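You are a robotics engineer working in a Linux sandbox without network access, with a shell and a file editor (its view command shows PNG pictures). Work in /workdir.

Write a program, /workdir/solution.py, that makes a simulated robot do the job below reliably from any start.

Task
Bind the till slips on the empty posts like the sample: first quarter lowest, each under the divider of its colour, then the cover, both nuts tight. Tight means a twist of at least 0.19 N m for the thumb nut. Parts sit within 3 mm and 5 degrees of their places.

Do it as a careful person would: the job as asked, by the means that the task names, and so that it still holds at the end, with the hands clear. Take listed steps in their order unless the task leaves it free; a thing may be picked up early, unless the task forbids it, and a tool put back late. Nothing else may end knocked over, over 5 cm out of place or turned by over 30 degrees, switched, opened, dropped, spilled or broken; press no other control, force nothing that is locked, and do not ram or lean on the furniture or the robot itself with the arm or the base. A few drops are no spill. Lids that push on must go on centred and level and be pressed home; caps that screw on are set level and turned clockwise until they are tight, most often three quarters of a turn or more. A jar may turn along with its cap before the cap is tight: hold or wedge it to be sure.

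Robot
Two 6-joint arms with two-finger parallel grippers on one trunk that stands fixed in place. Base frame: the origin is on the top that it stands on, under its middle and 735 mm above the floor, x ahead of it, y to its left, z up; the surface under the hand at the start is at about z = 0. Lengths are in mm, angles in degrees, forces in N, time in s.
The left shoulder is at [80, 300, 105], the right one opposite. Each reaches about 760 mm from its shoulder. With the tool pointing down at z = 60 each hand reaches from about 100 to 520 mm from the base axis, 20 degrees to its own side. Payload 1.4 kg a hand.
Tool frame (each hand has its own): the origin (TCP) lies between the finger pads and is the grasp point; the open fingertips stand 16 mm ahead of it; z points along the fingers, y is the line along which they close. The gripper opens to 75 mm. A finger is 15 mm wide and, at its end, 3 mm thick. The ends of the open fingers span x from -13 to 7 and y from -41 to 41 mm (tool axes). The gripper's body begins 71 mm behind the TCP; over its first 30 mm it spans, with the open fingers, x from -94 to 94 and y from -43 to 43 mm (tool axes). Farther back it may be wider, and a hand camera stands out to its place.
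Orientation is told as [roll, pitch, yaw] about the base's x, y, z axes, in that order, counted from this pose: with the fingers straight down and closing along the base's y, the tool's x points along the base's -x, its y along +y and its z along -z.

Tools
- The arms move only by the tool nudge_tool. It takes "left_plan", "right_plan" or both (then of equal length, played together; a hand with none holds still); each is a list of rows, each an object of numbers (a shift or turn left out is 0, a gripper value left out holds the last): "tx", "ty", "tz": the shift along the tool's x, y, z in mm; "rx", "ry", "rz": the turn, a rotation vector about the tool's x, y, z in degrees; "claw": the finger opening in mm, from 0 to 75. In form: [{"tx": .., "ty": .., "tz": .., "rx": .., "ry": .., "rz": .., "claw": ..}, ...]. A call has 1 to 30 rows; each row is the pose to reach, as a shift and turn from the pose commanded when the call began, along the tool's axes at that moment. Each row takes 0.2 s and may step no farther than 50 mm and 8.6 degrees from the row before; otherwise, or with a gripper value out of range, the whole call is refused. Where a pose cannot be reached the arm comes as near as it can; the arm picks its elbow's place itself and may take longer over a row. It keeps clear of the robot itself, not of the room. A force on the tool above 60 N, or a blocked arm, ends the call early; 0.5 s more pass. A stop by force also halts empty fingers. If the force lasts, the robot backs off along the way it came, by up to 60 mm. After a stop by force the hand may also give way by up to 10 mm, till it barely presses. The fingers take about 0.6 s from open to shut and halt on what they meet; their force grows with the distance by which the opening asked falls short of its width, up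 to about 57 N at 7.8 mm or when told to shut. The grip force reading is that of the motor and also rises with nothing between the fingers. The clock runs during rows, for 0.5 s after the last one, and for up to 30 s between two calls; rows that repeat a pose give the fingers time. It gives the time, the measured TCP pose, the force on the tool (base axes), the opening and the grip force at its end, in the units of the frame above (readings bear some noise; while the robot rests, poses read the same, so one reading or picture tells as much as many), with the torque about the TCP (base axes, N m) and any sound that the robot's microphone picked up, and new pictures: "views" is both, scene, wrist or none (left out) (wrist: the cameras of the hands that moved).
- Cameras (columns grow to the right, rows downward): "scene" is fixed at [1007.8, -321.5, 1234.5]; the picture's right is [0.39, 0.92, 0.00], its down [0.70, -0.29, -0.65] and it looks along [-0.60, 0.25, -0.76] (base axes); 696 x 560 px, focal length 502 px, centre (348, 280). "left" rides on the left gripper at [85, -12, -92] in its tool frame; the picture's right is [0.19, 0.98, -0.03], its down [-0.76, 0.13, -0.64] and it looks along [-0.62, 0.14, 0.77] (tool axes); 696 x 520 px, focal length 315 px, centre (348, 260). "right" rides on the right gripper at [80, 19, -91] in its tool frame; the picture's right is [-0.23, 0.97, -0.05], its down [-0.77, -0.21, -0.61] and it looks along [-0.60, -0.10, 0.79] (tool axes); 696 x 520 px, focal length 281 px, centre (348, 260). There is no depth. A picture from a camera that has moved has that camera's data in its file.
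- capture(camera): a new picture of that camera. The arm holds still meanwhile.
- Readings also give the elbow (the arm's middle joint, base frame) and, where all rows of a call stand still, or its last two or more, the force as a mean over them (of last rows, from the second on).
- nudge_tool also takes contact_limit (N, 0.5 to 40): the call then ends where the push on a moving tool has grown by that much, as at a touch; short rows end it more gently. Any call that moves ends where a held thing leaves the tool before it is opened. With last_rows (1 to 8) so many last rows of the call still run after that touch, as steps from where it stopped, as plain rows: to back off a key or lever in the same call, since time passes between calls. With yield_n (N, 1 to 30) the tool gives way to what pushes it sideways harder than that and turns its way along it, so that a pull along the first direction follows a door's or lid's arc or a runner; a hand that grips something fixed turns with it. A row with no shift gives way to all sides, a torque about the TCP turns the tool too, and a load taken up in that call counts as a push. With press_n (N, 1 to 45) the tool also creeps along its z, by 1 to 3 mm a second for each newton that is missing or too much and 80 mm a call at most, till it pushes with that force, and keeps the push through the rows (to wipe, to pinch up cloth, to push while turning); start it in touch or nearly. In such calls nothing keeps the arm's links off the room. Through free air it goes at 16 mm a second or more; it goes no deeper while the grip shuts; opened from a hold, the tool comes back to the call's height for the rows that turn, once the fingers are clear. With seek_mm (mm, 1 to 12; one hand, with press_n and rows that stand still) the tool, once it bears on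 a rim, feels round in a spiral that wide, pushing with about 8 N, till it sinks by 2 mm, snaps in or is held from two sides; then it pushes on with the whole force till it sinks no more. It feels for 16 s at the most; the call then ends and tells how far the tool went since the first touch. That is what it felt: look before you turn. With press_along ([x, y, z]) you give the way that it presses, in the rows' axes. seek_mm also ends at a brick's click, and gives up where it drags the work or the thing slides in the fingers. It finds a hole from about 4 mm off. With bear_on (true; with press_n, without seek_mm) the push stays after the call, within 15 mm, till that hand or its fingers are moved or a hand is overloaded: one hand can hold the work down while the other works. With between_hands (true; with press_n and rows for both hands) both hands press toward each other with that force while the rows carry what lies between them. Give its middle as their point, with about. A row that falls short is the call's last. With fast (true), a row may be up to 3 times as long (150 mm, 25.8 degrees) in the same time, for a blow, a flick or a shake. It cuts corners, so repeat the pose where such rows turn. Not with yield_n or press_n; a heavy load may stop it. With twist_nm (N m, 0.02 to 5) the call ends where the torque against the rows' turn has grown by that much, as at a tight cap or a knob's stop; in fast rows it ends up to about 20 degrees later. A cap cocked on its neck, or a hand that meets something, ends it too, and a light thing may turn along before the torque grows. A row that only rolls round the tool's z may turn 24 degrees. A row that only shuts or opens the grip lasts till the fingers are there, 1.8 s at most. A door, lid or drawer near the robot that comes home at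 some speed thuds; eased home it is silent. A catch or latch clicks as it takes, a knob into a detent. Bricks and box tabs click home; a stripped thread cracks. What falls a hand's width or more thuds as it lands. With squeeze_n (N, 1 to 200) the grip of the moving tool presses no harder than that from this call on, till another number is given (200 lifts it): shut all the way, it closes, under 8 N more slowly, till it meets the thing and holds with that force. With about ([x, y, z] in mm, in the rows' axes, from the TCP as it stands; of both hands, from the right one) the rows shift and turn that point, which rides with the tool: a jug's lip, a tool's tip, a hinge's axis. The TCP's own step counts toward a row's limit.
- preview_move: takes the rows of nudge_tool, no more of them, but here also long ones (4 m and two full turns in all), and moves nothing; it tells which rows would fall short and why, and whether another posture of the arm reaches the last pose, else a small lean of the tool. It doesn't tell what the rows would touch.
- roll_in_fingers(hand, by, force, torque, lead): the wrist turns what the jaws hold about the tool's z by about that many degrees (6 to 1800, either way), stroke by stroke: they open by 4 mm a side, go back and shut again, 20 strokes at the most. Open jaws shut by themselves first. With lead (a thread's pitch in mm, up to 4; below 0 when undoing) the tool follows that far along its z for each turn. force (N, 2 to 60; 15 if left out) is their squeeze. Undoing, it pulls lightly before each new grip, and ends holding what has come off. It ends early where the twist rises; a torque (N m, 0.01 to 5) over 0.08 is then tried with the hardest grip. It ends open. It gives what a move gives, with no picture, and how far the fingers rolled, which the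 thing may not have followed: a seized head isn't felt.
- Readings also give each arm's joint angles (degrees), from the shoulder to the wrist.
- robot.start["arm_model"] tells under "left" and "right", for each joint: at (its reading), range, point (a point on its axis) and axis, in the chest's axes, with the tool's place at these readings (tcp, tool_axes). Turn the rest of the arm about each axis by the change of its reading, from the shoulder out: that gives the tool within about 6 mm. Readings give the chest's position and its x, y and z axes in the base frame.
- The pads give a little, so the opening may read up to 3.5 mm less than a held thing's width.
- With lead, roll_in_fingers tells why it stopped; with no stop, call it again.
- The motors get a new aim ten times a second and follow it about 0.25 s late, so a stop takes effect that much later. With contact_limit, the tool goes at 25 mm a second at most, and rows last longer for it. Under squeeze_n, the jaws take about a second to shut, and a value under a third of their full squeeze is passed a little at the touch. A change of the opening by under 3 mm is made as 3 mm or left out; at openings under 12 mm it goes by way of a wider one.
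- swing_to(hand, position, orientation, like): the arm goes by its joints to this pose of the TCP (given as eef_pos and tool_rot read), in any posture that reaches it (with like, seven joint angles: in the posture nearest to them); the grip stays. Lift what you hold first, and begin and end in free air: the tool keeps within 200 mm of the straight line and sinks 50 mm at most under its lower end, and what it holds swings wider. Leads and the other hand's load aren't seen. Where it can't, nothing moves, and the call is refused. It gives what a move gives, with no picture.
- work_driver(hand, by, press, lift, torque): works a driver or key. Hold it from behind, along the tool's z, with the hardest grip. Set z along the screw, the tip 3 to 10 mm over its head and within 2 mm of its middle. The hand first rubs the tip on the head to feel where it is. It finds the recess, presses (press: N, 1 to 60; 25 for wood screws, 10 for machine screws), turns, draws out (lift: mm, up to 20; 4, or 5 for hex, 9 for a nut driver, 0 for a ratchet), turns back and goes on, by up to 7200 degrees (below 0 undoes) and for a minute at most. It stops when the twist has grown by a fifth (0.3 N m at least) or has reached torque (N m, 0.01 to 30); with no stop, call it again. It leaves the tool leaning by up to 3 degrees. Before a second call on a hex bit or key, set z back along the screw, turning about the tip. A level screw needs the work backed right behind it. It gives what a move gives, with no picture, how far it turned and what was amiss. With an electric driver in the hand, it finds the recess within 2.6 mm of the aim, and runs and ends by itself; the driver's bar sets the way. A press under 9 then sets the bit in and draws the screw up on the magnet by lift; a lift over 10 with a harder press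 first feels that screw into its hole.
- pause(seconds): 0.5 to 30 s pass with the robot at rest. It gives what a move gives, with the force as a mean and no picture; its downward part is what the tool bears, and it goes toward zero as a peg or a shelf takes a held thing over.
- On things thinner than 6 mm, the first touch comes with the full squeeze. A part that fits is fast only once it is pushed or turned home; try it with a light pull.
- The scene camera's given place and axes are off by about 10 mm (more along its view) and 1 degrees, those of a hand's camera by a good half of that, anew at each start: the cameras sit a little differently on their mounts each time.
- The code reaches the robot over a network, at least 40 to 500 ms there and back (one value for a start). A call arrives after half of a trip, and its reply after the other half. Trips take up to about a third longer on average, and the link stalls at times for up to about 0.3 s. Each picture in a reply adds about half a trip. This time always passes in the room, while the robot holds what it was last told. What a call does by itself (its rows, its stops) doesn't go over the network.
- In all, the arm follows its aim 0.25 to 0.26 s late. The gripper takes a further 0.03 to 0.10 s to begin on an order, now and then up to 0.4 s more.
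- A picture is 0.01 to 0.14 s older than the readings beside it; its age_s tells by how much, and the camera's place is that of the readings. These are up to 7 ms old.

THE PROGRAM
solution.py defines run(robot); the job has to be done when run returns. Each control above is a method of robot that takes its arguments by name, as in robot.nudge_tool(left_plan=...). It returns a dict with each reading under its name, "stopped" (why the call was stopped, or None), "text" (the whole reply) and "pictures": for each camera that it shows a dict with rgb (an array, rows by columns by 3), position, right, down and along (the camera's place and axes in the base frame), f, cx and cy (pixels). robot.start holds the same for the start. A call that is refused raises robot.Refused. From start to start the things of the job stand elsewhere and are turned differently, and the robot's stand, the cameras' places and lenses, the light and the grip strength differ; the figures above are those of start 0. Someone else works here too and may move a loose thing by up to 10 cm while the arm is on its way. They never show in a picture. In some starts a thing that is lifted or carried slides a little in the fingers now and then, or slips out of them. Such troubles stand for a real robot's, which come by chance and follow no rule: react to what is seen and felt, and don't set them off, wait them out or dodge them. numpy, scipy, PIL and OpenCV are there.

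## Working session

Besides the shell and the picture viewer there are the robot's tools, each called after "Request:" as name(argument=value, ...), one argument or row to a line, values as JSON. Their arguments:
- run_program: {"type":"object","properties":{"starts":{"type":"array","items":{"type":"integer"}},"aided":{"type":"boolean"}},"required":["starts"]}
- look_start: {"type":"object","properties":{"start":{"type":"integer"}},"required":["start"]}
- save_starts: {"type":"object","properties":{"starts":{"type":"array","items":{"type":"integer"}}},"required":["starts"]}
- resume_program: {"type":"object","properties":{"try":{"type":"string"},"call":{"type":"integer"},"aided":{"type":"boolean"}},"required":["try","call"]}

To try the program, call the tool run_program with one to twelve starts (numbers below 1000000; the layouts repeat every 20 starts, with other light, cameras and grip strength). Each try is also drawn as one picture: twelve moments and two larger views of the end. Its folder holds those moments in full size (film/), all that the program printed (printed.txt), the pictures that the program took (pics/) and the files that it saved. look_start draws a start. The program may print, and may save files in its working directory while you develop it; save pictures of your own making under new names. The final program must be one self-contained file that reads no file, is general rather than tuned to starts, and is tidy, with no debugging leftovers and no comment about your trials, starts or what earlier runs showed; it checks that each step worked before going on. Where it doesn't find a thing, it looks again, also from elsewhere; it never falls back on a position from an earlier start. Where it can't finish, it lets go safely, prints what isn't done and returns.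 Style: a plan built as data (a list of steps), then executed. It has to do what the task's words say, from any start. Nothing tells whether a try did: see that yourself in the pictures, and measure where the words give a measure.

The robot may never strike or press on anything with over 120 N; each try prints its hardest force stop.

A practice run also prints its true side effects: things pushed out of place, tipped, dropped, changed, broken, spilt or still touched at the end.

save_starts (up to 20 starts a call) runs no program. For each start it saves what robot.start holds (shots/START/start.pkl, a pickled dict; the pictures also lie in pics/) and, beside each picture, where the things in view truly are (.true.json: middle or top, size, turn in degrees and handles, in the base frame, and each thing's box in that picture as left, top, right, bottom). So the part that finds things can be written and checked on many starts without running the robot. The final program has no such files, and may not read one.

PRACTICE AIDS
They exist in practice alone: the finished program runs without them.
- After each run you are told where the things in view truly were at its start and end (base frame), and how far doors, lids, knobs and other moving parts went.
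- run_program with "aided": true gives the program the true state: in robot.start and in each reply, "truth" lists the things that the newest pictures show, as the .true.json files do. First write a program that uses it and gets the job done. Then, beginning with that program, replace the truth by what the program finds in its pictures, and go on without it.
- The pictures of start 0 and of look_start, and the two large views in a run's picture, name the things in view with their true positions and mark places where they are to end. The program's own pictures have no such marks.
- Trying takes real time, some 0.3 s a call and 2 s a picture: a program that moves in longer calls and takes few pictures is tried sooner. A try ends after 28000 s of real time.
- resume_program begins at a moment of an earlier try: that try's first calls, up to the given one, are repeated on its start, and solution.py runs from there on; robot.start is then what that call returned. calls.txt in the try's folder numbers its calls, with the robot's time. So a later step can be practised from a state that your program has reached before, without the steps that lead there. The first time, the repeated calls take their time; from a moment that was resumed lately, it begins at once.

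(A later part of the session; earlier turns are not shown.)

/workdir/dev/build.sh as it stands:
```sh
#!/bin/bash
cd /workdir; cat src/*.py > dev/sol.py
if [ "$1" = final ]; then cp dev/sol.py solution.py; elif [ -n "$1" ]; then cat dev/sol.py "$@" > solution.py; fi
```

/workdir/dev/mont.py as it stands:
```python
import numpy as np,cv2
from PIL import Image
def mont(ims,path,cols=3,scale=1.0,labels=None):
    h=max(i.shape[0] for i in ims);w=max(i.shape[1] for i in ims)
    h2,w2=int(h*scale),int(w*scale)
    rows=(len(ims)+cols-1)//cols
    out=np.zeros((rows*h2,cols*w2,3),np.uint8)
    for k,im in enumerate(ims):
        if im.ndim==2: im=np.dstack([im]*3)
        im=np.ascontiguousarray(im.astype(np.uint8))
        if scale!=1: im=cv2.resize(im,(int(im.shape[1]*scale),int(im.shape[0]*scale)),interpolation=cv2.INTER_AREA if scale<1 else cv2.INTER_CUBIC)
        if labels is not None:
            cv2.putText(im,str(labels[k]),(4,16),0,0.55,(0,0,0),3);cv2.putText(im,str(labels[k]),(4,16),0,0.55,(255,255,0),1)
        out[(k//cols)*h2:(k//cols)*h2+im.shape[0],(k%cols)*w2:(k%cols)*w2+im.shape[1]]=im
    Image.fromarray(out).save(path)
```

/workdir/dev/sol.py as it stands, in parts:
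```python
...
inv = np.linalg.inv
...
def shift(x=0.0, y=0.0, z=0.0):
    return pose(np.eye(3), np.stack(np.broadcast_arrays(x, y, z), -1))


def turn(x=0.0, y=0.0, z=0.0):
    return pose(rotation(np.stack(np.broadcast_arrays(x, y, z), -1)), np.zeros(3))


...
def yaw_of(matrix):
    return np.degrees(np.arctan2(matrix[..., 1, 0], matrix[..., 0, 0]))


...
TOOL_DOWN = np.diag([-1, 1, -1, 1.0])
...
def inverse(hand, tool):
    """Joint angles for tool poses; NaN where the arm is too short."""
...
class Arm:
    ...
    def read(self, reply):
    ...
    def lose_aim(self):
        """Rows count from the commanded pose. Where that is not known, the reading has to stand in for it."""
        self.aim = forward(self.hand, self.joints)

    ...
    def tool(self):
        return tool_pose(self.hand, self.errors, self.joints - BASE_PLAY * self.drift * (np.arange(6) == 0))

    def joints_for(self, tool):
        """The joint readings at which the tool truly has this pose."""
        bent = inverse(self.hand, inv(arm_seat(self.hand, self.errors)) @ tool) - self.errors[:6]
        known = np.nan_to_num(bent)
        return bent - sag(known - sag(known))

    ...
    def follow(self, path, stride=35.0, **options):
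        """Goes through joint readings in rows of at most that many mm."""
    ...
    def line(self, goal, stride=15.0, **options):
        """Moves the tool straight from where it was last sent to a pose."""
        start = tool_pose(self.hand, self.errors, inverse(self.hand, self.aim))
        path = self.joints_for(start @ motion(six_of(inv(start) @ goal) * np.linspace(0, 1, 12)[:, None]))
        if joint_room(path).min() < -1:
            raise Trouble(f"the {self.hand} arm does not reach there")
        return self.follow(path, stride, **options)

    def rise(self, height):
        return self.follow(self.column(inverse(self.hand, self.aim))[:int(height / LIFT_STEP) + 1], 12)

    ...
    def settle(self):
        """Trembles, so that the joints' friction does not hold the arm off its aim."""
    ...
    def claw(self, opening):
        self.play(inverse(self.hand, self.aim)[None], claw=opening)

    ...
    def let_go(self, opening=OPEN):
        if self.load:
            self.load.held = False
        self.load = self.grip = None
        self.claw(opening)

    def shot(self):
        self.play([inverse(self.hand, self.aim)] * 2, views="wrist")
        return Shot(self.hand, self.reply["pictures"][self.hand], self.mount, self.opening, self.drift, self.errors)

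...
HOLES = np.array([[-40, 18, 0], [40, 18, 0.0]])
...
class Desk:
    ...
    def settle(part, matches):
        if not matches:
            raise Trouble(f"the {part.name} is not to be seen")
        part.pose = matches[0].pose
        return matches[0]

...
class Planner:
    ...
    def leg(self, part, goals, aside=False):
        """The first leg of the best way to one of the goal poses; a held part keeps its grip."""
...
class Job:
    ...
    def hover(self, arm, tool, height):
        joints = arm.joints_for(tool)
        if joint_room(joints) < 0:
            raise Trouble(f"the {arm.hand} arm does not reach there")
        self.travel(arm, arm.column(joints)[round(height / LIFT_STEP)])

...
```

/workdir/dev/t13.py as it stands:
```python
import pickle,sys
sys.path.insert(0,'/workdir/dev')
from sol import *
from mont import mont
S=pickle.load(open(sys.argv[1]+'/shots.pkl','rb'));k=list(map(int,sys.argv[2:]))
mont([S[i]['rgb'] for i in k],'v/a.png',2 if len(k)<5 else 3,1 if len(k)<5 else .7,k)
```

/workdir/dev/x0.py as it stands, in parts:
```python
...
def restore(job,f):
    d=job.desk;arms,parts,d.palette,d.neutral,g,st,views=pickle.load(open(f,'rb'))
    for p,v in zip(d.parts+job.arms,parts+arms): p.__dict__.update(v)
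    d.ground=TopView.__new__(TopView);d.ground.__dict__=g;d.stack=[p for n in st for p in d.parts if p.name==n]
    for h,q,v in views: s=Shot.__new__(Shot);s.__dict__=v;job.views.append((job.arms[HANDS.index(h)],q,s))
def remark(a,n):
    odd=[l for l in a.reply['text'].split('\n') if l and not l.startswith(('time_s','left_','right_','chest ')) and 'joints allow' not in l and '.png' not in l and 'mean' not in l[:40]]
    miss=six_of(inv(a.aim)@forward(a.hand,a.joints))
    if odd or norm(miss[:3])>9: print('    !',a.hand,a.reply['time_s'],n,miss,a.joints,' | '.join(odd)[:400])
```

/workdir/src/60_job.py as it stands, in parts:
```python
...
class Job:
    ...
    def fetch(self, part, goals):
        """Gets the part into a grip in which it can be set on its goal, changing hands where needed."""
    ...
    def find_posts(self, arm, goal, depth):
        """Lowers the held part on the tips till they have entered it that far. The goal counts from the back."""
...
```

```bash
cd /workdir && grep '!' runs/017_start0/printed.txt | cut -c1-250 | head; grep settle runs/017_start0/printed.txt | tr -d '\n' | sed 's/    settle//g'; echo; grep -c peck runs/017_start0/printed.txt
cat > dev/x5.py <<'E'
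def run(robot):
    r=robot.nudge_tool(left_plan=[{}],right_plan=[{}],views='wrist');robot.start.update(r)
    job=Job(robot);d=job.desk;restore(job,'/workdir/runs/017_start0/state.pkl');I=[]
    def tr(a,tag):
        I.append(a.shot().rgb);print(tag,a.tool[:3,3],yaw_of(a.tool).round(),a.opening,[(x['name'][5:],x['centre'],x['yaw'],x['tilt']) for x in a.reply.get('truth',[]) if x['name'] in('thumb nut','file back') and x['centre'][0]<480])
    nut=d.nuts[0];goals=lambda p:d.seat(p)@shift(*HOLES[0]*p.scale)@turn(z=np.arange(0,360,15))
    a=job.fetch(nut,goals);goal=inv(d.back.pose)@job.planner.leg(nut,goals(nut)).place
    seat=job.find_posts(a,goal,6.0);tr(a,'on');print('seat tool',(seat@a.grip)[:3,3]);T=a.tool
    a.line(T);a.let_go(34);tr(a,'released');a.rise(25);tr(a,'up');a.line(T,4);a.settle();tr(a,'down')
    for k in range(3):
        r=a.read(robot.roll_in_fingers(hand=a.hand,by=720,force=15,torque=.22,lead=1));a.lose_aim();remark(a,0);tr(a,'rolled')
    pickle.dump([dict(rgb=i) for i in I],open('shots.pkl','wb'))
E
dev/build.sh dev/x0.py dev/x5.py
```

```text
 [ 0.2 -0.2 -0.1 -0.0  0.0  0.1] [-0.5 -0.1  0.3 -0.1 -0.0 -0.0] [-0.1 -0.1  0.9 -0.0  0.1 -0.2] [ 0.3  0.8  2.0 -0.5  0.1  0.1] [-0.9 -0.9 -0.3  0.3  0.0 -0.1] [-0.4  0.1  0.3 -0.1 -0.1 -0.0] [-0.4 -0.5 -1.3  0.2  0.0  0.1] [-0.1 -0.4  2.6 -0.6 -0.1  0.1] [-0.9  1.5  0.0  0.1 -0.1 -0.1] [-0.8  0.3 -3.7  0.2  0.1 -0.2] [0.7 0.4 1.1 0.0 0.1 0.2] [ 0.5 -0.5  1.5  0.4  0.1  0.2] [-2.6 -1.9  0.5  0.0 -0.6  0.2] [-0.3  1.3 -1.3  0.1 -0.1 -0.2] [ 1.3 -0.9 -0.1  0.5 -0.3 -0.2] [-0.5 -1.6  2.3  0.2 -0.2  0.3] [-0.1  0.3 -1.1 -0.2  0.2 -0.1] [-2.5 -0.7 -1.0 -0.2 -0.6  0.1] [-0.6 -0.1  0.4 -0.1 -0.1  0.1] [-0.7  1.3  2.0 -0.3 -0.1 -0.1] [ 0.3  1.0 -0.2  0.0 -0.2 -0.1] [-0.5  0.5  2.2 -0.2 -0.1 -0.0] [ 0.3 -0.9  1.1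  0.1 -0.1 -0.2] [-0.2 -0.1  0.5 -0.1 -0.1  0.0] [ 0.4 -0.8  2.1 -0.1  0.3  0.0] [ 0.0  0.8  0.2 -0.1 -0.2 -0.1] [-1.3 -0.3  0.6 -0.1 -0.0 -0.2]
9
```

Request:
resume_program(
  try="017_start0",
  call=244,
  aided=true,
)

```text
start 0: the program ran to its end; ended at 759 s after 36 calls; force stops 0; side effects: the hand isn't clear of slips cover; picture: runs/018_start0/film.png
truly, at the start (base frame, mm): file back middle [389.0, 240.0, 37.0], turned 66.0 degrees; yellow slip bundle middle [533.0, 350.0, 8.0], turned -16.0 degrees; yellow divider middle [211.0, -45.0, 11.0], turned 21.0 degrees; green slip bundle middle [502.0, 574.0, 8.0], turned 136.0 degrees; green divider middle [441.0, -28.0, 18.0], turned 64.0 degrees; blue slip bundle middle [489.0, 463.0, 8.0], turned 162.0 degrees; blue divider middle [239.0, 67.0, 13.0], turned -9.0 degrees; pink slip bundle middle [470.0, 111.0, 8.0], turned -83.0 degrees; pink divider middle [278.0, -128.0, 13.0], turned -156.0 degrees; file cover middle [451.0, -53.0, 15.0], turned -172.0 degrees; thumb nut middle [572.0, 263.0, 6.0], turned 41.0 degrees; thumb nut middle [543.0, 234.0, 10.0], turned 136.0 degrees; black desk pad middle [389.0, 202.0, 2.0], turned 86.0 degrees; finished slip file middle [357.0, 464.0, 39.0], turned 83.0 degrees; sample sign middle [286.0, 474.0, 59.0], turned 86.0 degrees; wooden rest middle [448.0, -95.0, 8.0], turned 86.0 degrees
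truly, at the end (base frame, mm): file back middle [391.0, 237.0, 37.0], turned 68.0 degrees; yellow slip bundle middle [391.0, 237.0, 14.0], turned 68.0 degrees; yellow divider middle [395.0, 243.0, 20.0], turned 68.0 degrees; green slip bundle middle [392.0, 237.0, 26.0], turned 69.0 degrees; green divider middle [394.0, 242.0, 32.0], turned 68.0 degrees; blue slip bundle middle [392.0, 236.0, 38.0], turned 68.0 degrees; blue divider middle [394.0, 243.0, 43.0], turned 69.0 degrees; pink slip bundle middle [391.0, 236.0, 49.0], turned 70.0 degrees; pink divider middle [394.0, 242.0, 55.0], turned 70.0 degrees; file cover middle [391.0, 236.0, 58.0], turned 70.0 degrees; thumb nut middle [572.0, 263.0, 6.0], turned 41.0 degrees; thumb nut middle [360.0, 207.0, 69.0], turned 153.0 degrees; black desk pad middle [389.0, 202.0, 2.0], turned 86.0 degrees; wooden rest middle [289.0, -39.0, 8.0], turned 85.0 degrees; finished slip file middle [357.0, 464.0, 39.0], turned 83.0 degrees; sample sign middle [286.0, 474.0, 59.0], turned 86.0 degrees
    leg first nut left off 0 lean 0 roll 0 last True cost 1.4 t=466.6
  0 confirm first nut [-0.2 -0.9  0.6  0.0 -0.0 -0.0] sh 0.56 0.67 n 28 dt 0.27 
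    settle [ 0.8 -1.6  2.2  0.1 -0.2 -0.4]
    settle [-0.3  0.5 -1.0  0.1  0.1  0.2]
    down short 2.5 at [ 1.0  1.4 -2.5] F [0.5, 0.8, 1.1]
  1 held first nut [ 2.0 -0.1 -0.1  1.9 -0.9 -0.0] sh 0.85 0.80 n 18 dt 0.28 
  2 held first nut [ 0.3  0.5 -0.0  0.3  0.1 -0.0] sh 0.85 0.80 n 18 dt 0.26 
  3 held first nut [ 0.3 -0.1 -0.0  0.5 -0.4 -0.0] sh 0.92 1.00 n 18 dt 0.33 
  4 confirm cover [-0.8 -0.5 -0.4  0.0  0.0  0.1] sh 0.93 1.00 n 87 dt 0.06 
    settle [ 0.7  1.0 -1.3  0.0  0.2  0.3]
    peck short 2.0 at [ 0.9 -0.9  3.9] [-0.0  1.1 -6.3] F [0.2, -0.9, 0.5]
on [353.5 215.7  83.6] 67.0 20.4 [('back', [389.0, 240.0, 37.0], 66.0, 0), (' nut', [356.0, 210.0, 72.0], 142.0, 2)]
seat tool [354.0 214.7  76.6]
released [353.8 216.1  84.4] 67.0 34.4 [('back', [389.0, 240.0, 37.0], 66.0, 0), (' nut', [356.0, 211.0, 69.0], 141.0, 0)]
up [353.8 216.4 107.6] 67.0 34.4 [('back', [389.0, 240.0, 37.0], 66.0, 0), (' nut', [356.0, 211.0, 69.0], 141.0, 0)]
    settle [ 0.9  0.3 -0.9 -0.1  0.2  0.3]
down [354.1 216.8  84.5] 67.0 34.4 [('back', [389.0, 240.0, 37.0], 66.0, 0), (' nut', [356.0, 211.0, 69.0], 141.0, 0)]
    ! left 591.0 0 [ 0.0 -0.0  0.0  0.0  0.0  0.0] [  23.4    3.1  112.1   63.6   89.5 -117.7] fingers rolled: 3.0 | strokes: 3
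rolled [352.6 215.3  73.9] 38.0 75.0 [('back', [389.0, 239.0, 37.0], 66.0, 0), (' nut', [357.0, 210.0, 69.0], 143.0, 0)]
    ! left 668.4 0 [ 0.0  0.0  0.0 -0.0  0.0 -0.0] [  24.5    3.0  112.7   62.9   90.4 -117.8] fingers rolled: 3.0 | strokes: 3
rolled [352.0 212.8  72.0] 37.0 75.0 [('back', [389.0, 239.0, 37.0], 67.0, 0), (' nut', [357.0, 210.0, 69.0], 142.0, 0)]
    ! left 757.9 0 [-0.0  0.0  0.0 -0.0  0.0 -0.0] [  26.2    2.5  110.0   66.4   90.9 -117.7] fingers rolled: 3.0 | strokes: 3
rolled [348.9 205.5  86.5] 35.0 74.5 [('back', [391.0, 237.0, 37.0], 68.0, 0), (' nut', [360.0, 207.0, 69.0], 153.0, 0)]
```

```bash
cd /workdir && tail -14 runs/018_start0/calls.txt | tr '\n' ';'; python dev/vn.py _start0 0 1 4; cp v/a.png v/b.png; python dev/t13.py runs/018_start0 0 2
cat > dev/x5.py <<'E'
def run(robot):
    r=robot.nudge_tool(left_plan=[{}],right_plan=[{}],views='wrist');robot.start.update(r)
    job=Job(robot);d=job.desk;restore(job,'/workdir/runs/017_start0/state.pkl');I=[]
    for a in job.arms: a.lose_aim()
    a=job.arms[0];a.settle()
    def tr(a,tag):
        tq=a.reply['left_ft_torque'];I.append(a.shot().rgb);print(tag,a.reply['time_s'],(a.tool-T0)[:3,3],yaw_of(a.tool).round(),a.joints[5].round(),a.opening,tq[2],a.reply['left_ft_torque'][2],a.reply['left_ft_force'],[(x['centre'],x['yaw']) for x in a.reply.get('truth',[]) if x['name'] in('thumb nut','file back') and x['centre'][0]<480])
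    nut=d.nuts[0];T0=shift(354,215.5,81.5);yaws=np.arange(0,360,10);Q=a.joints_for(T0@turn(z=yaws)@TOOL_DOWN);y0=yaws[np.nanargmin(abs(Q[:,5]))]
    T=lambda y:T0@turn(z=y0+y)@TOOL_DOWN
    job.hover(a,T(0),20);a.line(T(0),4);a.settle();tr(a,'start')
    for k in range(3):
        r=a.read(robot.roll_in_fingers(hand=a.hand,by=720,force=15,torque=.22,lead=1));a.lose_aim();remark(a,0);tr(a,'rolled')
E
dev/build.sh dev/x0.py dev/x5.py
```

```text
267 506.2 s nudge_tool;268 507.3 s nudge_tool;269 508.3 s nudge_tool;270 509.6 s nudge_tool;271 510.6 s nudge_tool;272 512.7 s nudge_tool;273 515.4 s nudge_tool;274 516.4 s nudge_tool;275 591.0 s roll_in_fingers;276 592.0 s nudge_tool;277 668.4 s roll_in_fingers;278 669.5 s nudge_tool;279 757.9 s roll_in_fingers;280 758.9 s nudge_tool;
```

View /workdir/v/b.png

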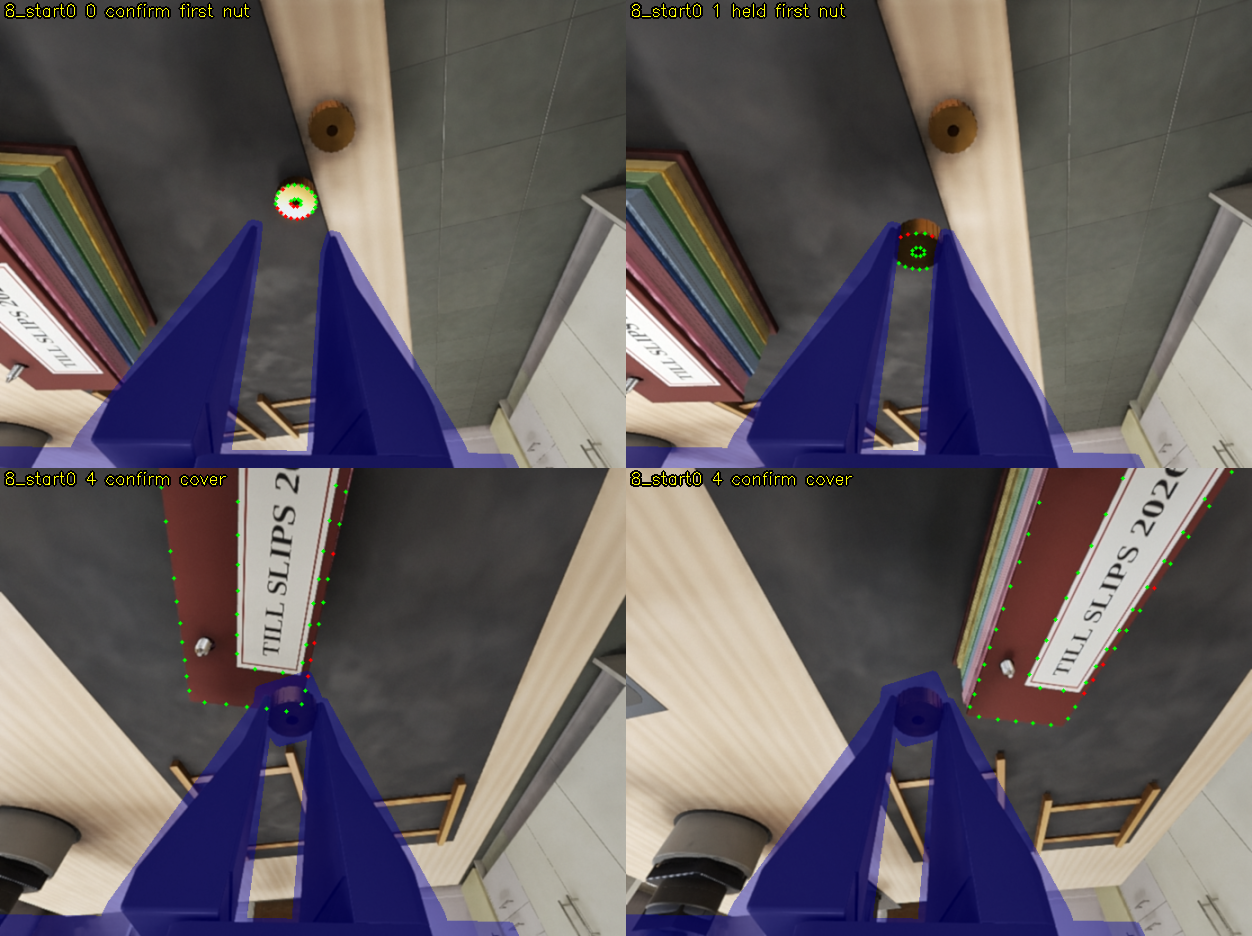

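Request:
resume_program(
  try="018_start0",
  call=271,
  aided=true,
)

```text
start 0: the program ran to its end; ended at 655 s after 14 calls; force stops 0; side effects: slips nut2 is still touched; picture: runs/019_start0/film.png
truly, at the start (base frame, mm): file back middle [389.0, 240.0, 37.0], turned 66.0 degrees; yellow slip bundle middle [533.0, 350.0, 8.0], turned -16.0 degrees; yellow divider middle [211.0, -45.0, 11.0], turned 21.0 degrees; green slip bundle middle [502.0, 574.0, 8.0], turned 136.0 degrees; green divider middle [441.0, -28.0, 18.0], turned 64.0 degrees; blue slip bundle middle [489.0, 463.0, 8.0], turned 162.0 degrees; blue divider middle [239.0, 67.0, 13.0], turned -9.0 degrees; pink slip bundle middle [470.0, 111.0, 8.0], turned -83.0 degrees; pink divider middle [278.0, -128.0, 13.0], turned -156.0 degrees; file cover middle [451.0, -53.0, 15.0], turned -172.0 degrees; thumb nut middle [572.0, 263.0, 6.0], turned 41.0 degrees; thumb nut middle [543.0, 234.0, 10.0], turned 136.0 degrees; black desk pad middle [389.0, 202.0, 2.0], turned 86.0 degrees; finished slip file middle [357.0, 464.0, 39.0], turned 83.0 degrees; sample sign middle [286.0, 474.0, 59.0], turned 86.0 degrees; wooden rest middle [448.0, -95.0, 8.0], turned 86.0 degrees
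truly, at the end (base frame, mm): file back middle [391.0, 240.0, 37.0], turned 67.0 degrees; yellow slip bundle middle [390.0, 241.0, 14.0], turned 67.0 degrees; yellow divider middle [394.0, 246.0, 20.0], turned 67.0 degrees; green slip bundle middle [392.0, 241.0, 26.0], turned 67.0 degrees; green divider middle [394.0, 245.0, 32.0], turned 67.0 degrees; blue slip bundle middle [391.0, 239.0, 38.0], turned 67.0 degrees; blue divider middle [393.0, 246.0, 43.0], turned 67.0 degrees; pink slip bundle middle [391.0, 241.0, 49.0], turned 67.0 degrees; pink divider middle [394.0, 246.0, 55.0], turned 66.0 degrees; file cover middle [391.0, 240.0, 58.0], turned 67.0 degrees; thumb nut middle [572.0, 263.0, 6.0], turned 41.0 degrees; thumb nut middle [359.0, 211.0, 69.0], turned 40.0 degrees; black desk pad middle [389.0, 202.0, 2.0], turned 86.0 degrees; wooden rest middle [289.0, -39.0, 8.0], turned 85.0 degrees; finished slip file middle [357.0, 464.0, 39.0], turned 83.0 degrees; sample sign middle [286.0, 474.0, 59.0], turned 86.0 degrees
    settle [-0.4  0.5 -3.1 -0.3  0.2  0.1]
    settle [-0.4 -1.3  1.8  0.2  0.0 -0.1]
    settle [ 1.6  0.2  0.3  0.1  0.3 -0.2]
start 526.9 [-1.5  0.3 -0.3] 160.0 -1.0 34.4 0.02 -0.01 [1.0, -0.2, 0.6] [([389.0, 240.0, 37.0], 66.0), ([356.0, 211.0, 69.0], 141.0)]
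    ! left 588.6 0 [-0.0 -0.0  0.0  0.0  0.0 -0.0] [  24.8    3.6  111.4   64.7   91.5 -117.5] fingers rolled: 102.0 | strokes: 4
rolled 589.6 [-2.1 -0.9 -6.0] 37.0 -117.0 75.0 -0.05 -0.04 [-0.7, 0.7, 0.6] [([388.0, 240.0, 37.0], 66.0), ([356.0, 211.0, 69.0], 44.0)]
    ! left 650.4 0 [ 0.0 -0.0  0.0  0.0 -0.0 -0.0] [  26.9    3.9  110.7   67.0   91.2 -117.7] fingers rolled: 1.0 | strokes: 1 | stopped: the grip shut on nothing
rolled 651.4 [-11.5  -9.6  -5.5] 35.0 -118.0 0.0 -0.03 -0.01 [1.2, -0.5, -0.2] [([391.0, 240.0, 37.0], 67.0), ([359.0, 211.0, 69.0], 40.0)]
    ! left 653.6 0 [ 0.0 -0.0  0.0  0.0 -0.0 -0.0] [  26.9    3.9  110.7   67.0   91.2 -117.7] fingers rolled: 0.0 | strokes: 0 | stopped: the jaws are shut, and hold nothing
rolled 654.6 [-11.5  -9.6  -5.5] 35.0 -118.0 0.0 0.02 -0.02 [-0.5, -0.2, 0.3] [([391.0, 240.0, 37.0], 67.0), ([359.0, 211.0, 69.0], 40.0)]
```

```bash
cd /workdir && python - <<'E'
s=open('dev/x5.py').read()
s=s[:s.index("    job.hover(a,T(0),20)")]+'''    job.hover(a,T(90),20);a.line(T(90),4);a.settle();tr(a,'start')
    def arc(y0,y1,z,**k): return a.follow(a.joints_for(shift(z=z)@T(np.linspace(y0,y1,30))),**k)
    for k in range(9):
        a.claw(0);a.line(shift(z=-7-.4*k)@T(90),3)
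        for y in (90,0):
            st=arc(y,y-90,-7-.4*k,twist_nm=.3);tr(a,f'{k} {y}')
            if st: break
        if st: break
        a.line(shift(z=-.4*k)@T(-90),3);a.claw(34);arc(-90,90,-.4*k)
'''
open('dev/x5.py','w').write(s)
E
dev/build.sh dev/x0.py dev/x5.py
```

```text
(no output)
```

Request:
resume_program(
  try="018_start0",
  call=271,
  aided=true,
)

```text
start 0: the program ran to its end; ended at 709 s after 89 calls; force stops 0; side effects: the hand isn't clear of slips cover; picture: runs/020_start0/film.png
truly, at the start (base frame, mm): file back middle [389.0, 240.0, 37.0], turned 66.0 degrees; yellow slip bundle middle [533.0, 350.0, 8.0], turned -16.0 degrees; yellow divider middle [211.0, -45.0, 11.0], turned 21.0 degrees; green slip bundle middle [502.0, 574.0, 8.0], turned 136.0 degrees; green divider middle [441.0, -28.0, 18.0], turned 64.0 degrees; blue slip bundle middle [489.0, 463.0, 8.0], turned 162.0 degrees; blue divider middle [239.0, 67.0, 13.0], turned -9.0 degrees; pink slip bundle middle [470.0, 111.0, 8.0], turned -83.0 degrees; pink divider middle [278.0, -128.0, 13.0], turned -156.0 degrees; file cover middle [451.0, -53.0, 15.0], turned -172.0 degrees; thumb nut middle [572.0, 263.0, 6.0], turned 41.0 degrees; thumb nut middle [543.0, 234.0, 10.0], turned 136.0 degrees; black desk pad middle [389.0, 202.0, 2.0], turned 86.0 degrees; finished slip file middle [357.0, 464.0, 39.0], turned 83.0 degrees; sample sign middle [286.0, 474.0, 59.0], turned 86.0 degrees; wooden rest middle [448.0, -95.0, 8.0], turned 86.0 degrees
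truly, at the end (base frame, mm): file back middle [389.0, 240.0, 37.0], turned 66.0 degrees; yellow slip bundle middle [388.0, 240.0, 14.0], turned 66.0 degrees; green slip bundle middle [389.0, 240.0, 26.0], turned 66.0 degrees; blue slip bundle middle [389.0, 239.0, 37.0], turned 66.0 degrees; blue divider middle [391.0, 245.0, 43.0], turned 67.0 degrees; pink slip bundle middle [389.0, 240.0, 49.0], turned 66.0 degrees; pink divider middle [392.0, 246.0, 55.0], turned 66.0 degrees; file cover middle [389.0, 239.0, 58.0], turned 67.0 degrees; thumb nut middle [572.0, 263.0, 6.0], turned 41.0 degrees; thumb nut middle [357.0, 211.0, 66.0], turned -32.0 degrees; black desk pad middle [389.0, 202.0, 2.0], turned 86.0 degrees; finished slip file middle [357.0, 464.0, 39.0], turned 83.0 degrees; wooden rest middle [289.0, -39.0, 8.0], turned 85.0 degrees; sample sign middle [286.0, 474.0, 59.0], turned 86.0 degrees; wooden rest middle [448.0, -95.0, 8.0], turned 86.0 degrees
  0.6 -0.6] -110.0 80.0 34.4 0.04 0.03 [0.4, -0.3, -0.2] [([389.0, 240.0, 37.0], 66.0), ([356.0, 211.0, 69.0], 141.0)]
0 90 536.6 [-0.5  0.3 -1.0] 161.0 -1.0 20.4 0.07 0.01 [0.4, -0.5, 4.2] [([389.0, 240.0, 37.0], 66.0), ([356.0, 211.0, 69.0], 53.0)]
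0 0 541.3 [-1.1  0.3 -1.3] 71.0 -83.0 20.4 0.08 0.05 [2.3, -1.0, 5.4] [([388.0, 240.0, 37.0], 66.0), ([356.0, 211.0, 69.0], -37.0)]
1 90 556.6 [-2.0  0.6 -2.7] 161.0 -1.0 20.4 0.05 0.0 [-0.6, 0.1, 1.8] [([388.0, 240.0, 37.0], 66.0), ([356.0, 211.0, 69.0], -126.0)]
1 0 561.1 [-0.8  1.3 -3.0] 71.0 -83.0 20.4 0.07 0.04 [1.6, 0.0, 2.3] [([388.0, 240.0, 37.0], 66.0), ([356.0, 211.0, 68.0], 144.0)]
2 90 576.4 [-2.3  0.5 -2.3] 161.0 -1.0 20.4 0.07 0.02 [-1.5, -0.1, 3.2] [([389.0, 240.0, 37.0], 66.0), ([356.0, 211.0, 68.0], 54.0)]
2 0 581.1 [-0.6  1.3 -2.3] 71.0 -83.0 20.4 0.08 0.0 [2.7, -0.1, 5.0] [([388.0, 240.0, 37.0], 66.0), ([356.0, 211.0, 68.0], -35.0)]
3 90 596.3 [-2.1  0.8 -3.4] 161.0 -1.0 20.4 0.05 0.04 [0.4, 0.6, 2.9] [([389.0, 240.0, 37.0], 66.0), ([356.0, 211.0, 68.0], -124.0)]
3 0 601.0 [-0.8  1.3 -3.5] 71.0 -84.0 20.4 0.03 0.04 [0.0, 1.4, 2.3] [([388.0, 240.0, 37.0], 66.0), ([356.0, 211.0, 68.0], 145.0)]
4 90 616.5 [-1.2  0.0 -3.7] 161.0 -1.0 20.4 0.04 0.02 [-0.9, 0.0, 1.6] [([389.0, 240.0, 37.0], 66.0), ([356.0, 211.0, 68.0], 56.0)]
4 0 621.1 [-0.3  0.9 -4.0] 71.0 -84.0 20.4 0.02 0.06 [0.0, -0.7, 3.0] [([389.0, 240.0, 37.0], 66.0), ([356.0, 211.0, 67.0], -34.0)]
5 90 636.4 [-0.6  0.1 -2.8] 161.0 -1.0 20.4 0.07 0.03 [-0.3, 1.2, 3.9] [([389.0, 240.0, 37.0], 66.0), ([357.0, 210.0, 67.0], -122.0)]
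5 0 640.9 [-0.2  0.8 -3.4] 71.0 -84.0 20.4 0.06 0.0 [1.0, -0.3, 1.7] [([389.0, 240.0, 37.0], 66.0), ([357.0, 211.0, 67.0], 147.0)]
6 90 656.2 [-1.4  0.7 -4.5] 161.0 -1.0 20.4 0.09 0.06 [0.0, -0.9, 3.3] [([388.0, 240.0, 37.0], 66.0), ([356.0, 211.0, 67.0], 57.0)]
6 0 660.7 [-0.4  0.3 -4.9] 71.0 -83.0 20.4 0.01 0.02 [1.8, -0.6, 4.5] [([389.0, 240.0, 37.0], 66.0), ([356.0, 211.0, 66.0], -33.0)]
7 90 676.0 [-1.2  0.2 -5.2] 161.0 -1.0 20.4 0.06 0.01 [-0.9, -0.2, 1.0] [([389.0, 240.0, 37.0], 66.0), ([356.0, 211.0, 66.0], -122.0)]
7 0 680.5 [-0.3  0.3 -5.4] 71.0 -83.0 20.4 0.05 0.04 [0.8, -1.1, 3.5] [([389.0, 240.0, 37.0], 66.0), ([357.0, 211.0, 66.0], 148.0)]
8 90 695.8 [-1.4  0.2 -4.9] 161.0 -1.0 20.7 0.13 0.08 [-1.5, -0.3, 2.7] [([389.0, 240.0, 37.0], 66.0), ([356.0, 211.0, 66.0], 58.0)]
8 0 700.3 [-0.3  0.5 -5.4] 71.0 -83.0 20.4 0.17 0.08 [2.0, -0.6, 3.8] [([389.0, 240.0, 37.0], 66.0), ([356.0, 211.0, 66.0], -31.0)]
```

```bash
cd /workdir && tail -1 runs/020_start0/calls.txt; python - <<'E'
s=open('dev/x5.py').read()
s=s.replace("range(9)","range(9,12)").replace("for y in (90,0):","for y in range(90,-90,-30):").replace("arc(y,y-90,-7-.4*k,twist_nm=.3)","arc(y,y-30,-7-.4*k)").replace("-7-.4*k","-18").replace("job.hover(a,T(90),20);a.line(T(90),4)","a.line(shift(z=-4)@T(90),4)").replace("-.4*k","-4")
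s=s.replace("a.reply['time_s'],(a.tool-T0)[:3,3],yaw_of(a.tool).round(),a.joints[5].round(),","yaw_of(a.tool).round(),").replace("a.reply['left_ft_force'],","a.reply['left_ft_force'][2],").replace("(x['centre'],x['yaw'])","x['yaw']")
open('dev/x5.py','w').write(s)
E
dev/build.sh dev/x0.py dev/x5.py
```

```text
360 708.9 s nudge_tool
```

Request:
resume_program(
  try="020_start0",
  call=360,
  aided=true,
)

```text
start 0: the program ran to its end; ended at 801 s after 56 calls; force stops 0; side effects: the hand isn't clear of slips cover; picture: runs/021_start0/film.png
truly, at the start (base frame, mm): file back middle [389.0, 240.0, 37.0], turned 66.0 degrees; yellow slip bundle middle [533.0, 350.0, 8.0], turned -16.0 degrees; yellow divider middle [211.0, -45.0, 11.0], turned 21.0 degrees; green slip bundle middle [502.0, 574.0, 8.0], turned 136.0 degrees; green divider middle [441.0, -28.0, 18.0], turned 64.0 degrees; blue slip bundle middle [489.0, 463.0, 8.0], turned 162.0 degrees; blue divider middle [239.0, 67.0, 13.0], turned -9.0 degrees; pink slip bundle middle [470.0, 111.0, 8.0], turned -83.0 degrees; pink divider middle [278.0, -128.0, 13.0], turned -156.0 degrees; file cover middle [451.0, -53.0, 15.0], turned -172.0 degrees; thumb nut middle [572.0, 263.0, 6.0], turned 41.0 degrees; thumb nut middle [543.0, 234.0, 10.0], turned 136.0 degrees; black desk pad middle [389.0, 202.0, 2.0], turned 86.0 degrees; finished slip file middle [357.0, 464.0, 39.0], turned 83.0 degrees; sample sign middle [286.0, 474.0, 59.0], turned 86.0 degrees; wooden rest middle [448.0, -95.0, 8.0], turned 86.0 degrees
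truly, at the end (base frame, mm): file back middle [356.0, 263.0, 37.0], turned 117.0 degrees; yellow slip bundle middle [355.0, 263.0, 14.0], turned 117.0 degrees; green slip bundle middle [356.0, 264.0, 25.0], turned 117.0 degrees; blue slip bundle middle [357.0, 262.0, 37.0], turned 117.0 degrees; pink slip bundle middle [355.0, 263.0, 49.0], turned 117.0 degrees; pink divider middle [353.0, 269.0, 55.0], turned 117.0 degrees; file cover middle [356.0, 262.0, 58.0], turned 117.0 degrees; thumb nut middle [572.0, 263.0, 6.0], turned 41.0 degrees; thumb nut middle [358.0, 219.0, 65.0], turned -179.0 degrees; black desk pad middle [389.0, 202.0, 2.0], turned 86.0 degrees; finished slip file middle [358.0, 464.0, 39.0], turned 83.0 degrees; wooden rest middle [289.0, -39.0, 8.0], turned 85.0 degrees; sample sign middle [286.0, 474.0, 59.0], turned 86.0 degrees; wooden rest middle [448.0, -95.0, 8.0], turned 86.0 degrees
4.5 88.4 27.6] 
10 60 -167.0 20.7 0.4 0.3 6.6 [28.0, 92.0]
    ! left 755.1 5 [ -2.7  -8.2 -14.5   2.4  -2.1  -2.3] [17.7 17.0 94.7 65.9 88.7  0.7] 
    ! left 756.1 2 [ -2.7  -8.0 -14.4   2.4  -2.1  -2.3] [17.6 17.0 94.7 65.9 88.7  0.7] 
10 30 162.0 20.7 0.23 0.2 4.2 [-4.0, 61.0]
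    ! left 757.8 5 [ -0.8  -5.3 -14.0   1.0  -1.6  -3.6] [ 21.0  15.8  96.3  66.5  89.6 -24.6] 
    ! left 758.8 2 [ -0.8  -5.2 -14.0   1.0  -1.6  -3.5] [ 21.0  15.8  96.2  66.5  89.6 -24.7] 
10 0 134.0 20.7 0.51 0.44 5.5 [-32.0, 32.0]
    ! left 760.5 5 [ -0.8  -6.9 -14.1   0.3  -1.1  -3.9] [ 24.0  12.5 100.4  66.2  90.0 -51.3] 
    ! left 761.5 2 [ -0.6  -6.7 -14.0   0.3  -1.1  -3.8] [ 24.0  12.5 100.5  66.1  90.0 -51.4] 
10 -30 104.0 20.7 0.42 0.42 7.2 [-61.0, 4.0]
    ! left 763.2 5 [ -0.2  -7.7 -14.1   0.0  -0.9  -4.1] [ 25.0   7.8 106.0  65.6  90.2 -80.1] 
    ! left 764.3 2 [ -0.0  -7.6 -13.9   0.0  -0.9  -4.1] [ 24.9   7.9 106.0  65.5  90.2 -80.2] 
10 -60 74.0 20.7 0.56 0.44 7.7 [-90.0, -25.0]
    ! left 775.7 5 [ -0.6   3.1 -13.7   0.1   0.0  -0.0] [  9.0   9.7 104.3  65.6  91.3  79.8] 
    ! left 777.3 5 [  5.0   5.3 -13.3   0.1   1.0  -3.2] [ 10.4  13.2 100.3  66.6  90.4  54.4] 
    ! left 778.3 2 [  4.9   5.2 -13.3   0.2   1.0  -3.2] [ 10.4  13.2 100.4  66.6  90.3  54.4] 
11 90 -137.0 20.7 0.42 0.35 5.2 [-118.0, -54.0]
    ! left 780.0 5 [  6.5   2.9 -12.6   0.4   1.0  -3.8] [13.3 16.5 96.3 67.6 90.5 27.9] 
    ! left 781.1 2 [  6.5   2.9 -12.7   0.5   1.0  -3.7] [13.3 16.4 96.3 67.6 90.4 27.8] 
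11 60 -166.0 20.4 0.57 0.39 6.2 [-124.0, -59.0]
    ! left 782.8 5 [ 10.6   1.1 -12.6   0.0   1.0  -3.5] [17.1 17.1 95.5 68.1 91.2  1.4] 
    ! left 783.8 2 [ 10.6   1.1 -12.6   0.1   1.0  -3.5] [17.0 17.1 95.5 68.1 91.1  1.3] 
11 30 164.0 20.4 0.45 0.32 6.2 [-153.0, -89.0]
    ! left 785.5 5 [  9.4  -0.9 -12.5   0.0   0.8  -3.5] [ 20.5  16.0  96.7  67.5  91.5 -25.3] 
    ! left 786.5 2 [  9.4  -0.8 -12.5   0.0   0.8  -3.5] [ 20.4  16.0  96.7  67.5  91.5 -25.3] 
11 0 134.0 20.4 0.43 0.32 6.9 [177.0, -118.0]
    ! left 788.2 5 [  6.5  -3.3 -12.4  -0.6   0.6  -3.8] [ 23.6  12.6 101.0  65.7  91.9 -51.9] 
    ! left 789.2 2 [  6.5  -3.4 -12.3  -0.6   0.6  -3.8] [ 23.6  12.5 101.1  65.7  91.9 -51.8] 
11 -30 104.0 20.7 0.49 0.39 8.0 [149.0, -147.0]
    ! left 791.0 5 [  7.0  -0.3 -12.3  -1.1   1.1  -3.0] [ 24.7   8.4 106.1  64.0  92.3 -81.6] 
    ! left 792.0 2 [  7.0  -0.4 -12.1  -1.1   1.0  -2.9] [ 24.6   8.4 106.2  64.0  92.2 -81.7] 
11 -60 73.0 20.7 0.4 0.32 7.3 [118.0, -177.0]
```

```bash
cd /workdir && grep -v '!' runs/021_start0/printed.txt | head -14; grep '!' runs/021_start0/printed.txt | head -14 | cut -c1-60
```

```text
    settle [-1.3  1.1 -0.4 -0.0 -0.2 -0.4]
    settle [-0.7 -0.0 -1.0  0.0 -0.2 -0.5]
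start -110.0 33.6 0.01 0.03 -0.9 [66.0, -32.0]
9 90 -138.0 20.4 0.17 0.1 6.8 [66.0, -60.0]
9 60 -168.0 20.4 0.18 0.12 5.9 [66.0, -90.0]
9 30 162.0 20.4 0.24 0.15 8.0 [66.0, -120.0]
9 0 132.0 20.4 0.23 0.11 7.2 [66.0, -150.0]
9 -30 102.0 20.4 0.21 0.14 7.4 [66.0, 180.0]
9 -60 72.0 20.4 0.23 0.17 7.2 [65.0, 150.0]
10 90 -136.0 20.7 0.44 0.38 6.3 [58.0, 123.0]
10 60 -167.0 20.7 0.4 0.3 6.6 [28.0, 92.0]
10 30 162.0 20.7 0.23 0.2 4.2 [-4.0, 61.0]
10 0 134.0 20.7 0.51 0.44 5.5 [-32.0, 32.0]
10 -30 104.0 20.7 0.42 0.42 7.2 [-61.0, 4.0]
    ! left 719.7 5 [ -1.0   0.4 -14.2   0.3   0.0  -0.6] [  
    ! left 721.4 5 [  0.3   1.3 -14.1   1.2  -0.1  -1.8] [10
    ! left 722.4 2 [  0.2   1.3 -14.1   1.2  -0.1  -1.8] [10
    ! left 724.1 5 [  0.3   0.3 -13.8   0.8  -1.1  -2.2] [13
    ! left 725.1 2 [  0.3   0.3 -13.8   0.8  -1.1  -2.1] [13
    ! left 726.8 5 [ -0.0  -0.0 -13.8   0.8  -1.3  -2.2] [17
    ! left 727.9 2 [  0.1   0.1 -13.7   0.7  -1.2  -2.2] [17
    ! left 729.6 5 [  0.0  -0.6 -13.8  -0.3  -1.3  -2.3] [ 2
    ! left 730.7 2 [  0.1  -0.6 -13.7  -0.3  -1.3  -2.2] [ 2
    ! left 732.4 5 [ -0.2  -0.9 -13.7  -0.8  -1.2  -2.4] [ 2
    ! left 733.4 2 [  0.0  -0.7 -13.6  -0.8  -1.2  -2.2] [ 2
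    ! left 735.1 5 [ -0.6  -1.2 -13.6  -1.1  -0.6  -2.3] [ 2
    ! left 736.1 2 [ -0.3  -1.1 -13.5  -1.0  -0.6  -2.0] [ 2
    ! left 748.0 5 [ -1.2   0.9 -14.2   0.8   0.1  -0.5] [  
```

```bash
cd /workdir
python - <<'E'
s=open('dev/x5.py').read()
s=s[:s.index("    for k in range(9,12)")]+'''    global remark
    def remark(a,n):
        odd=[l for l in a.reply['text'].split('\\n') if 'sound' in l or 'stop' in l]
        if odd: print(odd)
    a.claw(0);arc(90,-90,-10);a.line(shift(z=-4)@T(-90),3);a.claw(34);arc(-90,90,-4);a.claw(0);a.line(shift(z=-40)@T(90),3)
    for y in range(90,20,-4): arc(y,y-4,-40);tr(a,f'{y} {(inverse(a.hand,a.aim)-a.joints)} {(a.tool-T0)[:3,3]}')
    a.line(shift(z=-4)@T(y),3);a.claw(34);tr(a,'end')
'''
open('dev/x5.py','w').write(s)
E
dev/build.sh dev/x0.py dev/x5.py
```

```text
(no output)
```

Request:
resume_program(
  try="020_start0",
  call=360,
  aided=true,
)

```text
start 0: the program ran to its end; ended at 777 s after 51 calls; force stops 0; side effects: the hand isn't clear of slips cover; picture: runs/022_start0/film.png
truly, at the start (base frame, mm): file back middle [389.0, 240.0, 37.0], turned 66.0 degrees; yellow slip bundle middle [533.0, 350.0, 8.0], turned -16.0 degrees; yellow divider middle [211.0, -45.0, 11.0], turned 21.0 degrees; green slip bundle middle [502.0, 574.0, 8.0], turned 136.0 degrees; green divider middle [441.0, -28.0, 18.0], turned 64.0 degrees; blue slip bundle middle [489.0, 463.0, 8.0], turned 162.0 degrees; blue divider middle [239.0, 67.0, 13.0], turned -9.0 degrees; pink slip bundle middle [470.0, 111.0, 8.0], turned -83.0 degrees; pink divider middle [278.0, -128.0, 13.0], turned -156.0 degrees; file cover middle [451.0, -53.0, 15.0], turned -172.0 degrees; thumb nut middle [572.0,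 263.0, 6.0], turned 41.0 degrees; thumb nut middle [543.0, 234.0, 10.0], turned 136.0 degrees; black desk pad middle [389.0, 202.0, 2.0], turned 86.0 degrees; finished slip file middle [357.0, 464.0, 39.0], turned 83.0 degrees; sample sign middle [286.0, 474.0, 59.0], turned 86.0 degrees; wooden rest middle [448.0, -95.0, 8.0], turned 86.0 degrees
truly, at the end (base frame, mm): file back middle [390.0, 237.0, 37.0], turned 64.0 degrees; yellow slip bundle middle [390.0, 238.0, 14.0], turned 64.0 degrees; yellow divider middle [394.0, 243.0, 20.0], turned 64.0 degrees; green slip bundle middle [391.0, 238.0, 25.0], turned 64.0 degrees; green divider middle [394.0, 242.0, 31.0], turned 64.0 degrees; blue slip bundle middle [391.0, 236.0, 37.0], turned 64.0 degrees; blue divider middle [393.0, 243.0, 43.0], turned 64.0 degrees; pink slip bundle middle [390.0, 238.0, 49.0], turned 64.0 degrees; pink divider middle [394.0, 243.0, 55.0], turned 64.0 degrees; file cover middle [390.0, 236.0, 58.0], turned 65.0 degrees; thumb nut middle [572.0, 263.0, 6.0], turned 41.0 degrees; thumb nut middle [357.0, 209.0, 65.0], turned 129.0 degrees; black desk pad middle [389.0, 202.0, 2.0], turned 86.0 degrees; finished slip file middle [357.0, 464.0, 39.0], turned 83.0 degrees; wooden rest middle [289.0, -39.0, 8.0], turned 85.0 degrees; sample sign middle [286.0, 474.0, 59.0], turned 86.0 degrees
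    settle [-1.3  1.1 -0.4 -0.0 -0.2 -0.4]
    settle [-0.7 -0.0 -1.0  0.0 -0.2 -0.5]
start -110.0 33.6 0.01 0.03 -0.9 [66.0, -32.0]
90 [ 0.8  4.2  2.8 -5.0  1.5 -1.7] [-1.5 -0.9 -6.1] -112.0 20.7 0.22 0.14 18.6 [65.0, 147.0]
86 [ 1.0  4.4  2.4 -4.6  1.7 -1.7] [-1.5 -0.7 -6.2] -116.0 20.7 0.28 0.18 18.4 [65.0, 143.0]
82 [ 1.0  4.3  2.5 -4.7  1.8 -1.7] [-1.2 -0.1 -6.1] -120.0 20.7 0.32 0.13 18.9 [65.0, 140.0]
78 [ 1.1  4.3  2.4 -4.6  2.0 -1.7] [-1.3 -0.2 -6.0] -123.0 20.7 0.24 0.17 17.9 [65.0, 136.0]
74 [ 1.1  3.9  2.9 -5.0  2.0 -1.7] [-1.0 -0.5 -6.1] -127.0 20.7 0.3 0.17 19.1 [65.0, 132.0]
70 [ 1.2  4.2  2.4 -4.7  2.2 -2.6] [-1.1 -0.4 -6.2] -130.0 20.7 0.47 0.36 18.3 [65.0, 129.0]
66 [ 1.1  4.0  2.6 -4.9  1.9 -3.1] [-1.4 -0.6 -6.5] -134.0 21.0 0.52 0.43 17.9 [65.0, 129.0]
62 [ 1.0  4.2  2.3 -4.5  1.8 -3.0] [-1.6 -0.7 -6.9] -138.0 21.0 0.42 0.37 16.6 [65.0, 129.0]
58 [ 1.1  4.2  2.2 -4.2  1.8 -2.3] [-1.5 -0.5 -7.6] -143.0 21.3 0.37 0.23 16.2 [64.0, 129.0]
54 [ 1.0  4.0  2.3 -4.3  1.9 -1.8] [-1.6 -0.8 -7.9] -147.0 21.0 0.17 0.17 17.2 [64.0, 129.0]
50 [ 0.7  3.9  2.5 -4.4  1.4 -1.4] [-1.7 -0.7 -8.3] -152.0 20.7 0.19 0.1 16.0 [64.0, 129.0]
46 [ 0.7  4.0  2.3 -4.2  1.2 -2.0] [-1.4 -0.6 -8.6] -155.0 20.7 0.43 0.23 16.7 [64.0, 129.0]
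42 [ 0.8  4.2  2.0 -3.9  1.0 -3.4] [-1.3 -0.6 -8.8] -158.0 20.7 0.43 0.38 17.0 [64.0, 129.0]
38 [ 0.8  3.9  2.3 -4.3  0.9 -3.7] [-1.3 -0.6 -9.0] -161.0 20.7 0.52 0.43 16.4 [64.0, 128.0]
34 [ 0.6  3.7  2.5 -4.4  0.7 -3.7] [-1.6 -0.7 -9.4] -166.0 21.0 0.46 0.42 15.8 [64.0, 128.0]
30 [ 0.7  3.6  2.5 -4.3  1.0 -3.1] [-1.5 -0.5 -9.8] -170.0 21.0 0.39 0.35 13.2 [64.0, 128.0]
26 [ 0.6  3.6  2.4 -4.2  0.8 -2.2] [ -1.4  -0.2 -10.2] -175.0 21.0 0.29 0.29 15.5 [63.0, 128.0]
22 [ 0.5  3.5  2.5 -4.3  0.5 -2.5] [ -1.9   0.1 -10.4] -179.0 21.0 0.28 0.24 16.2 [63.0, 128.0]
end -178.0 33.6 0.01 -0.03 -2.3 [64.0, 129.0]
```

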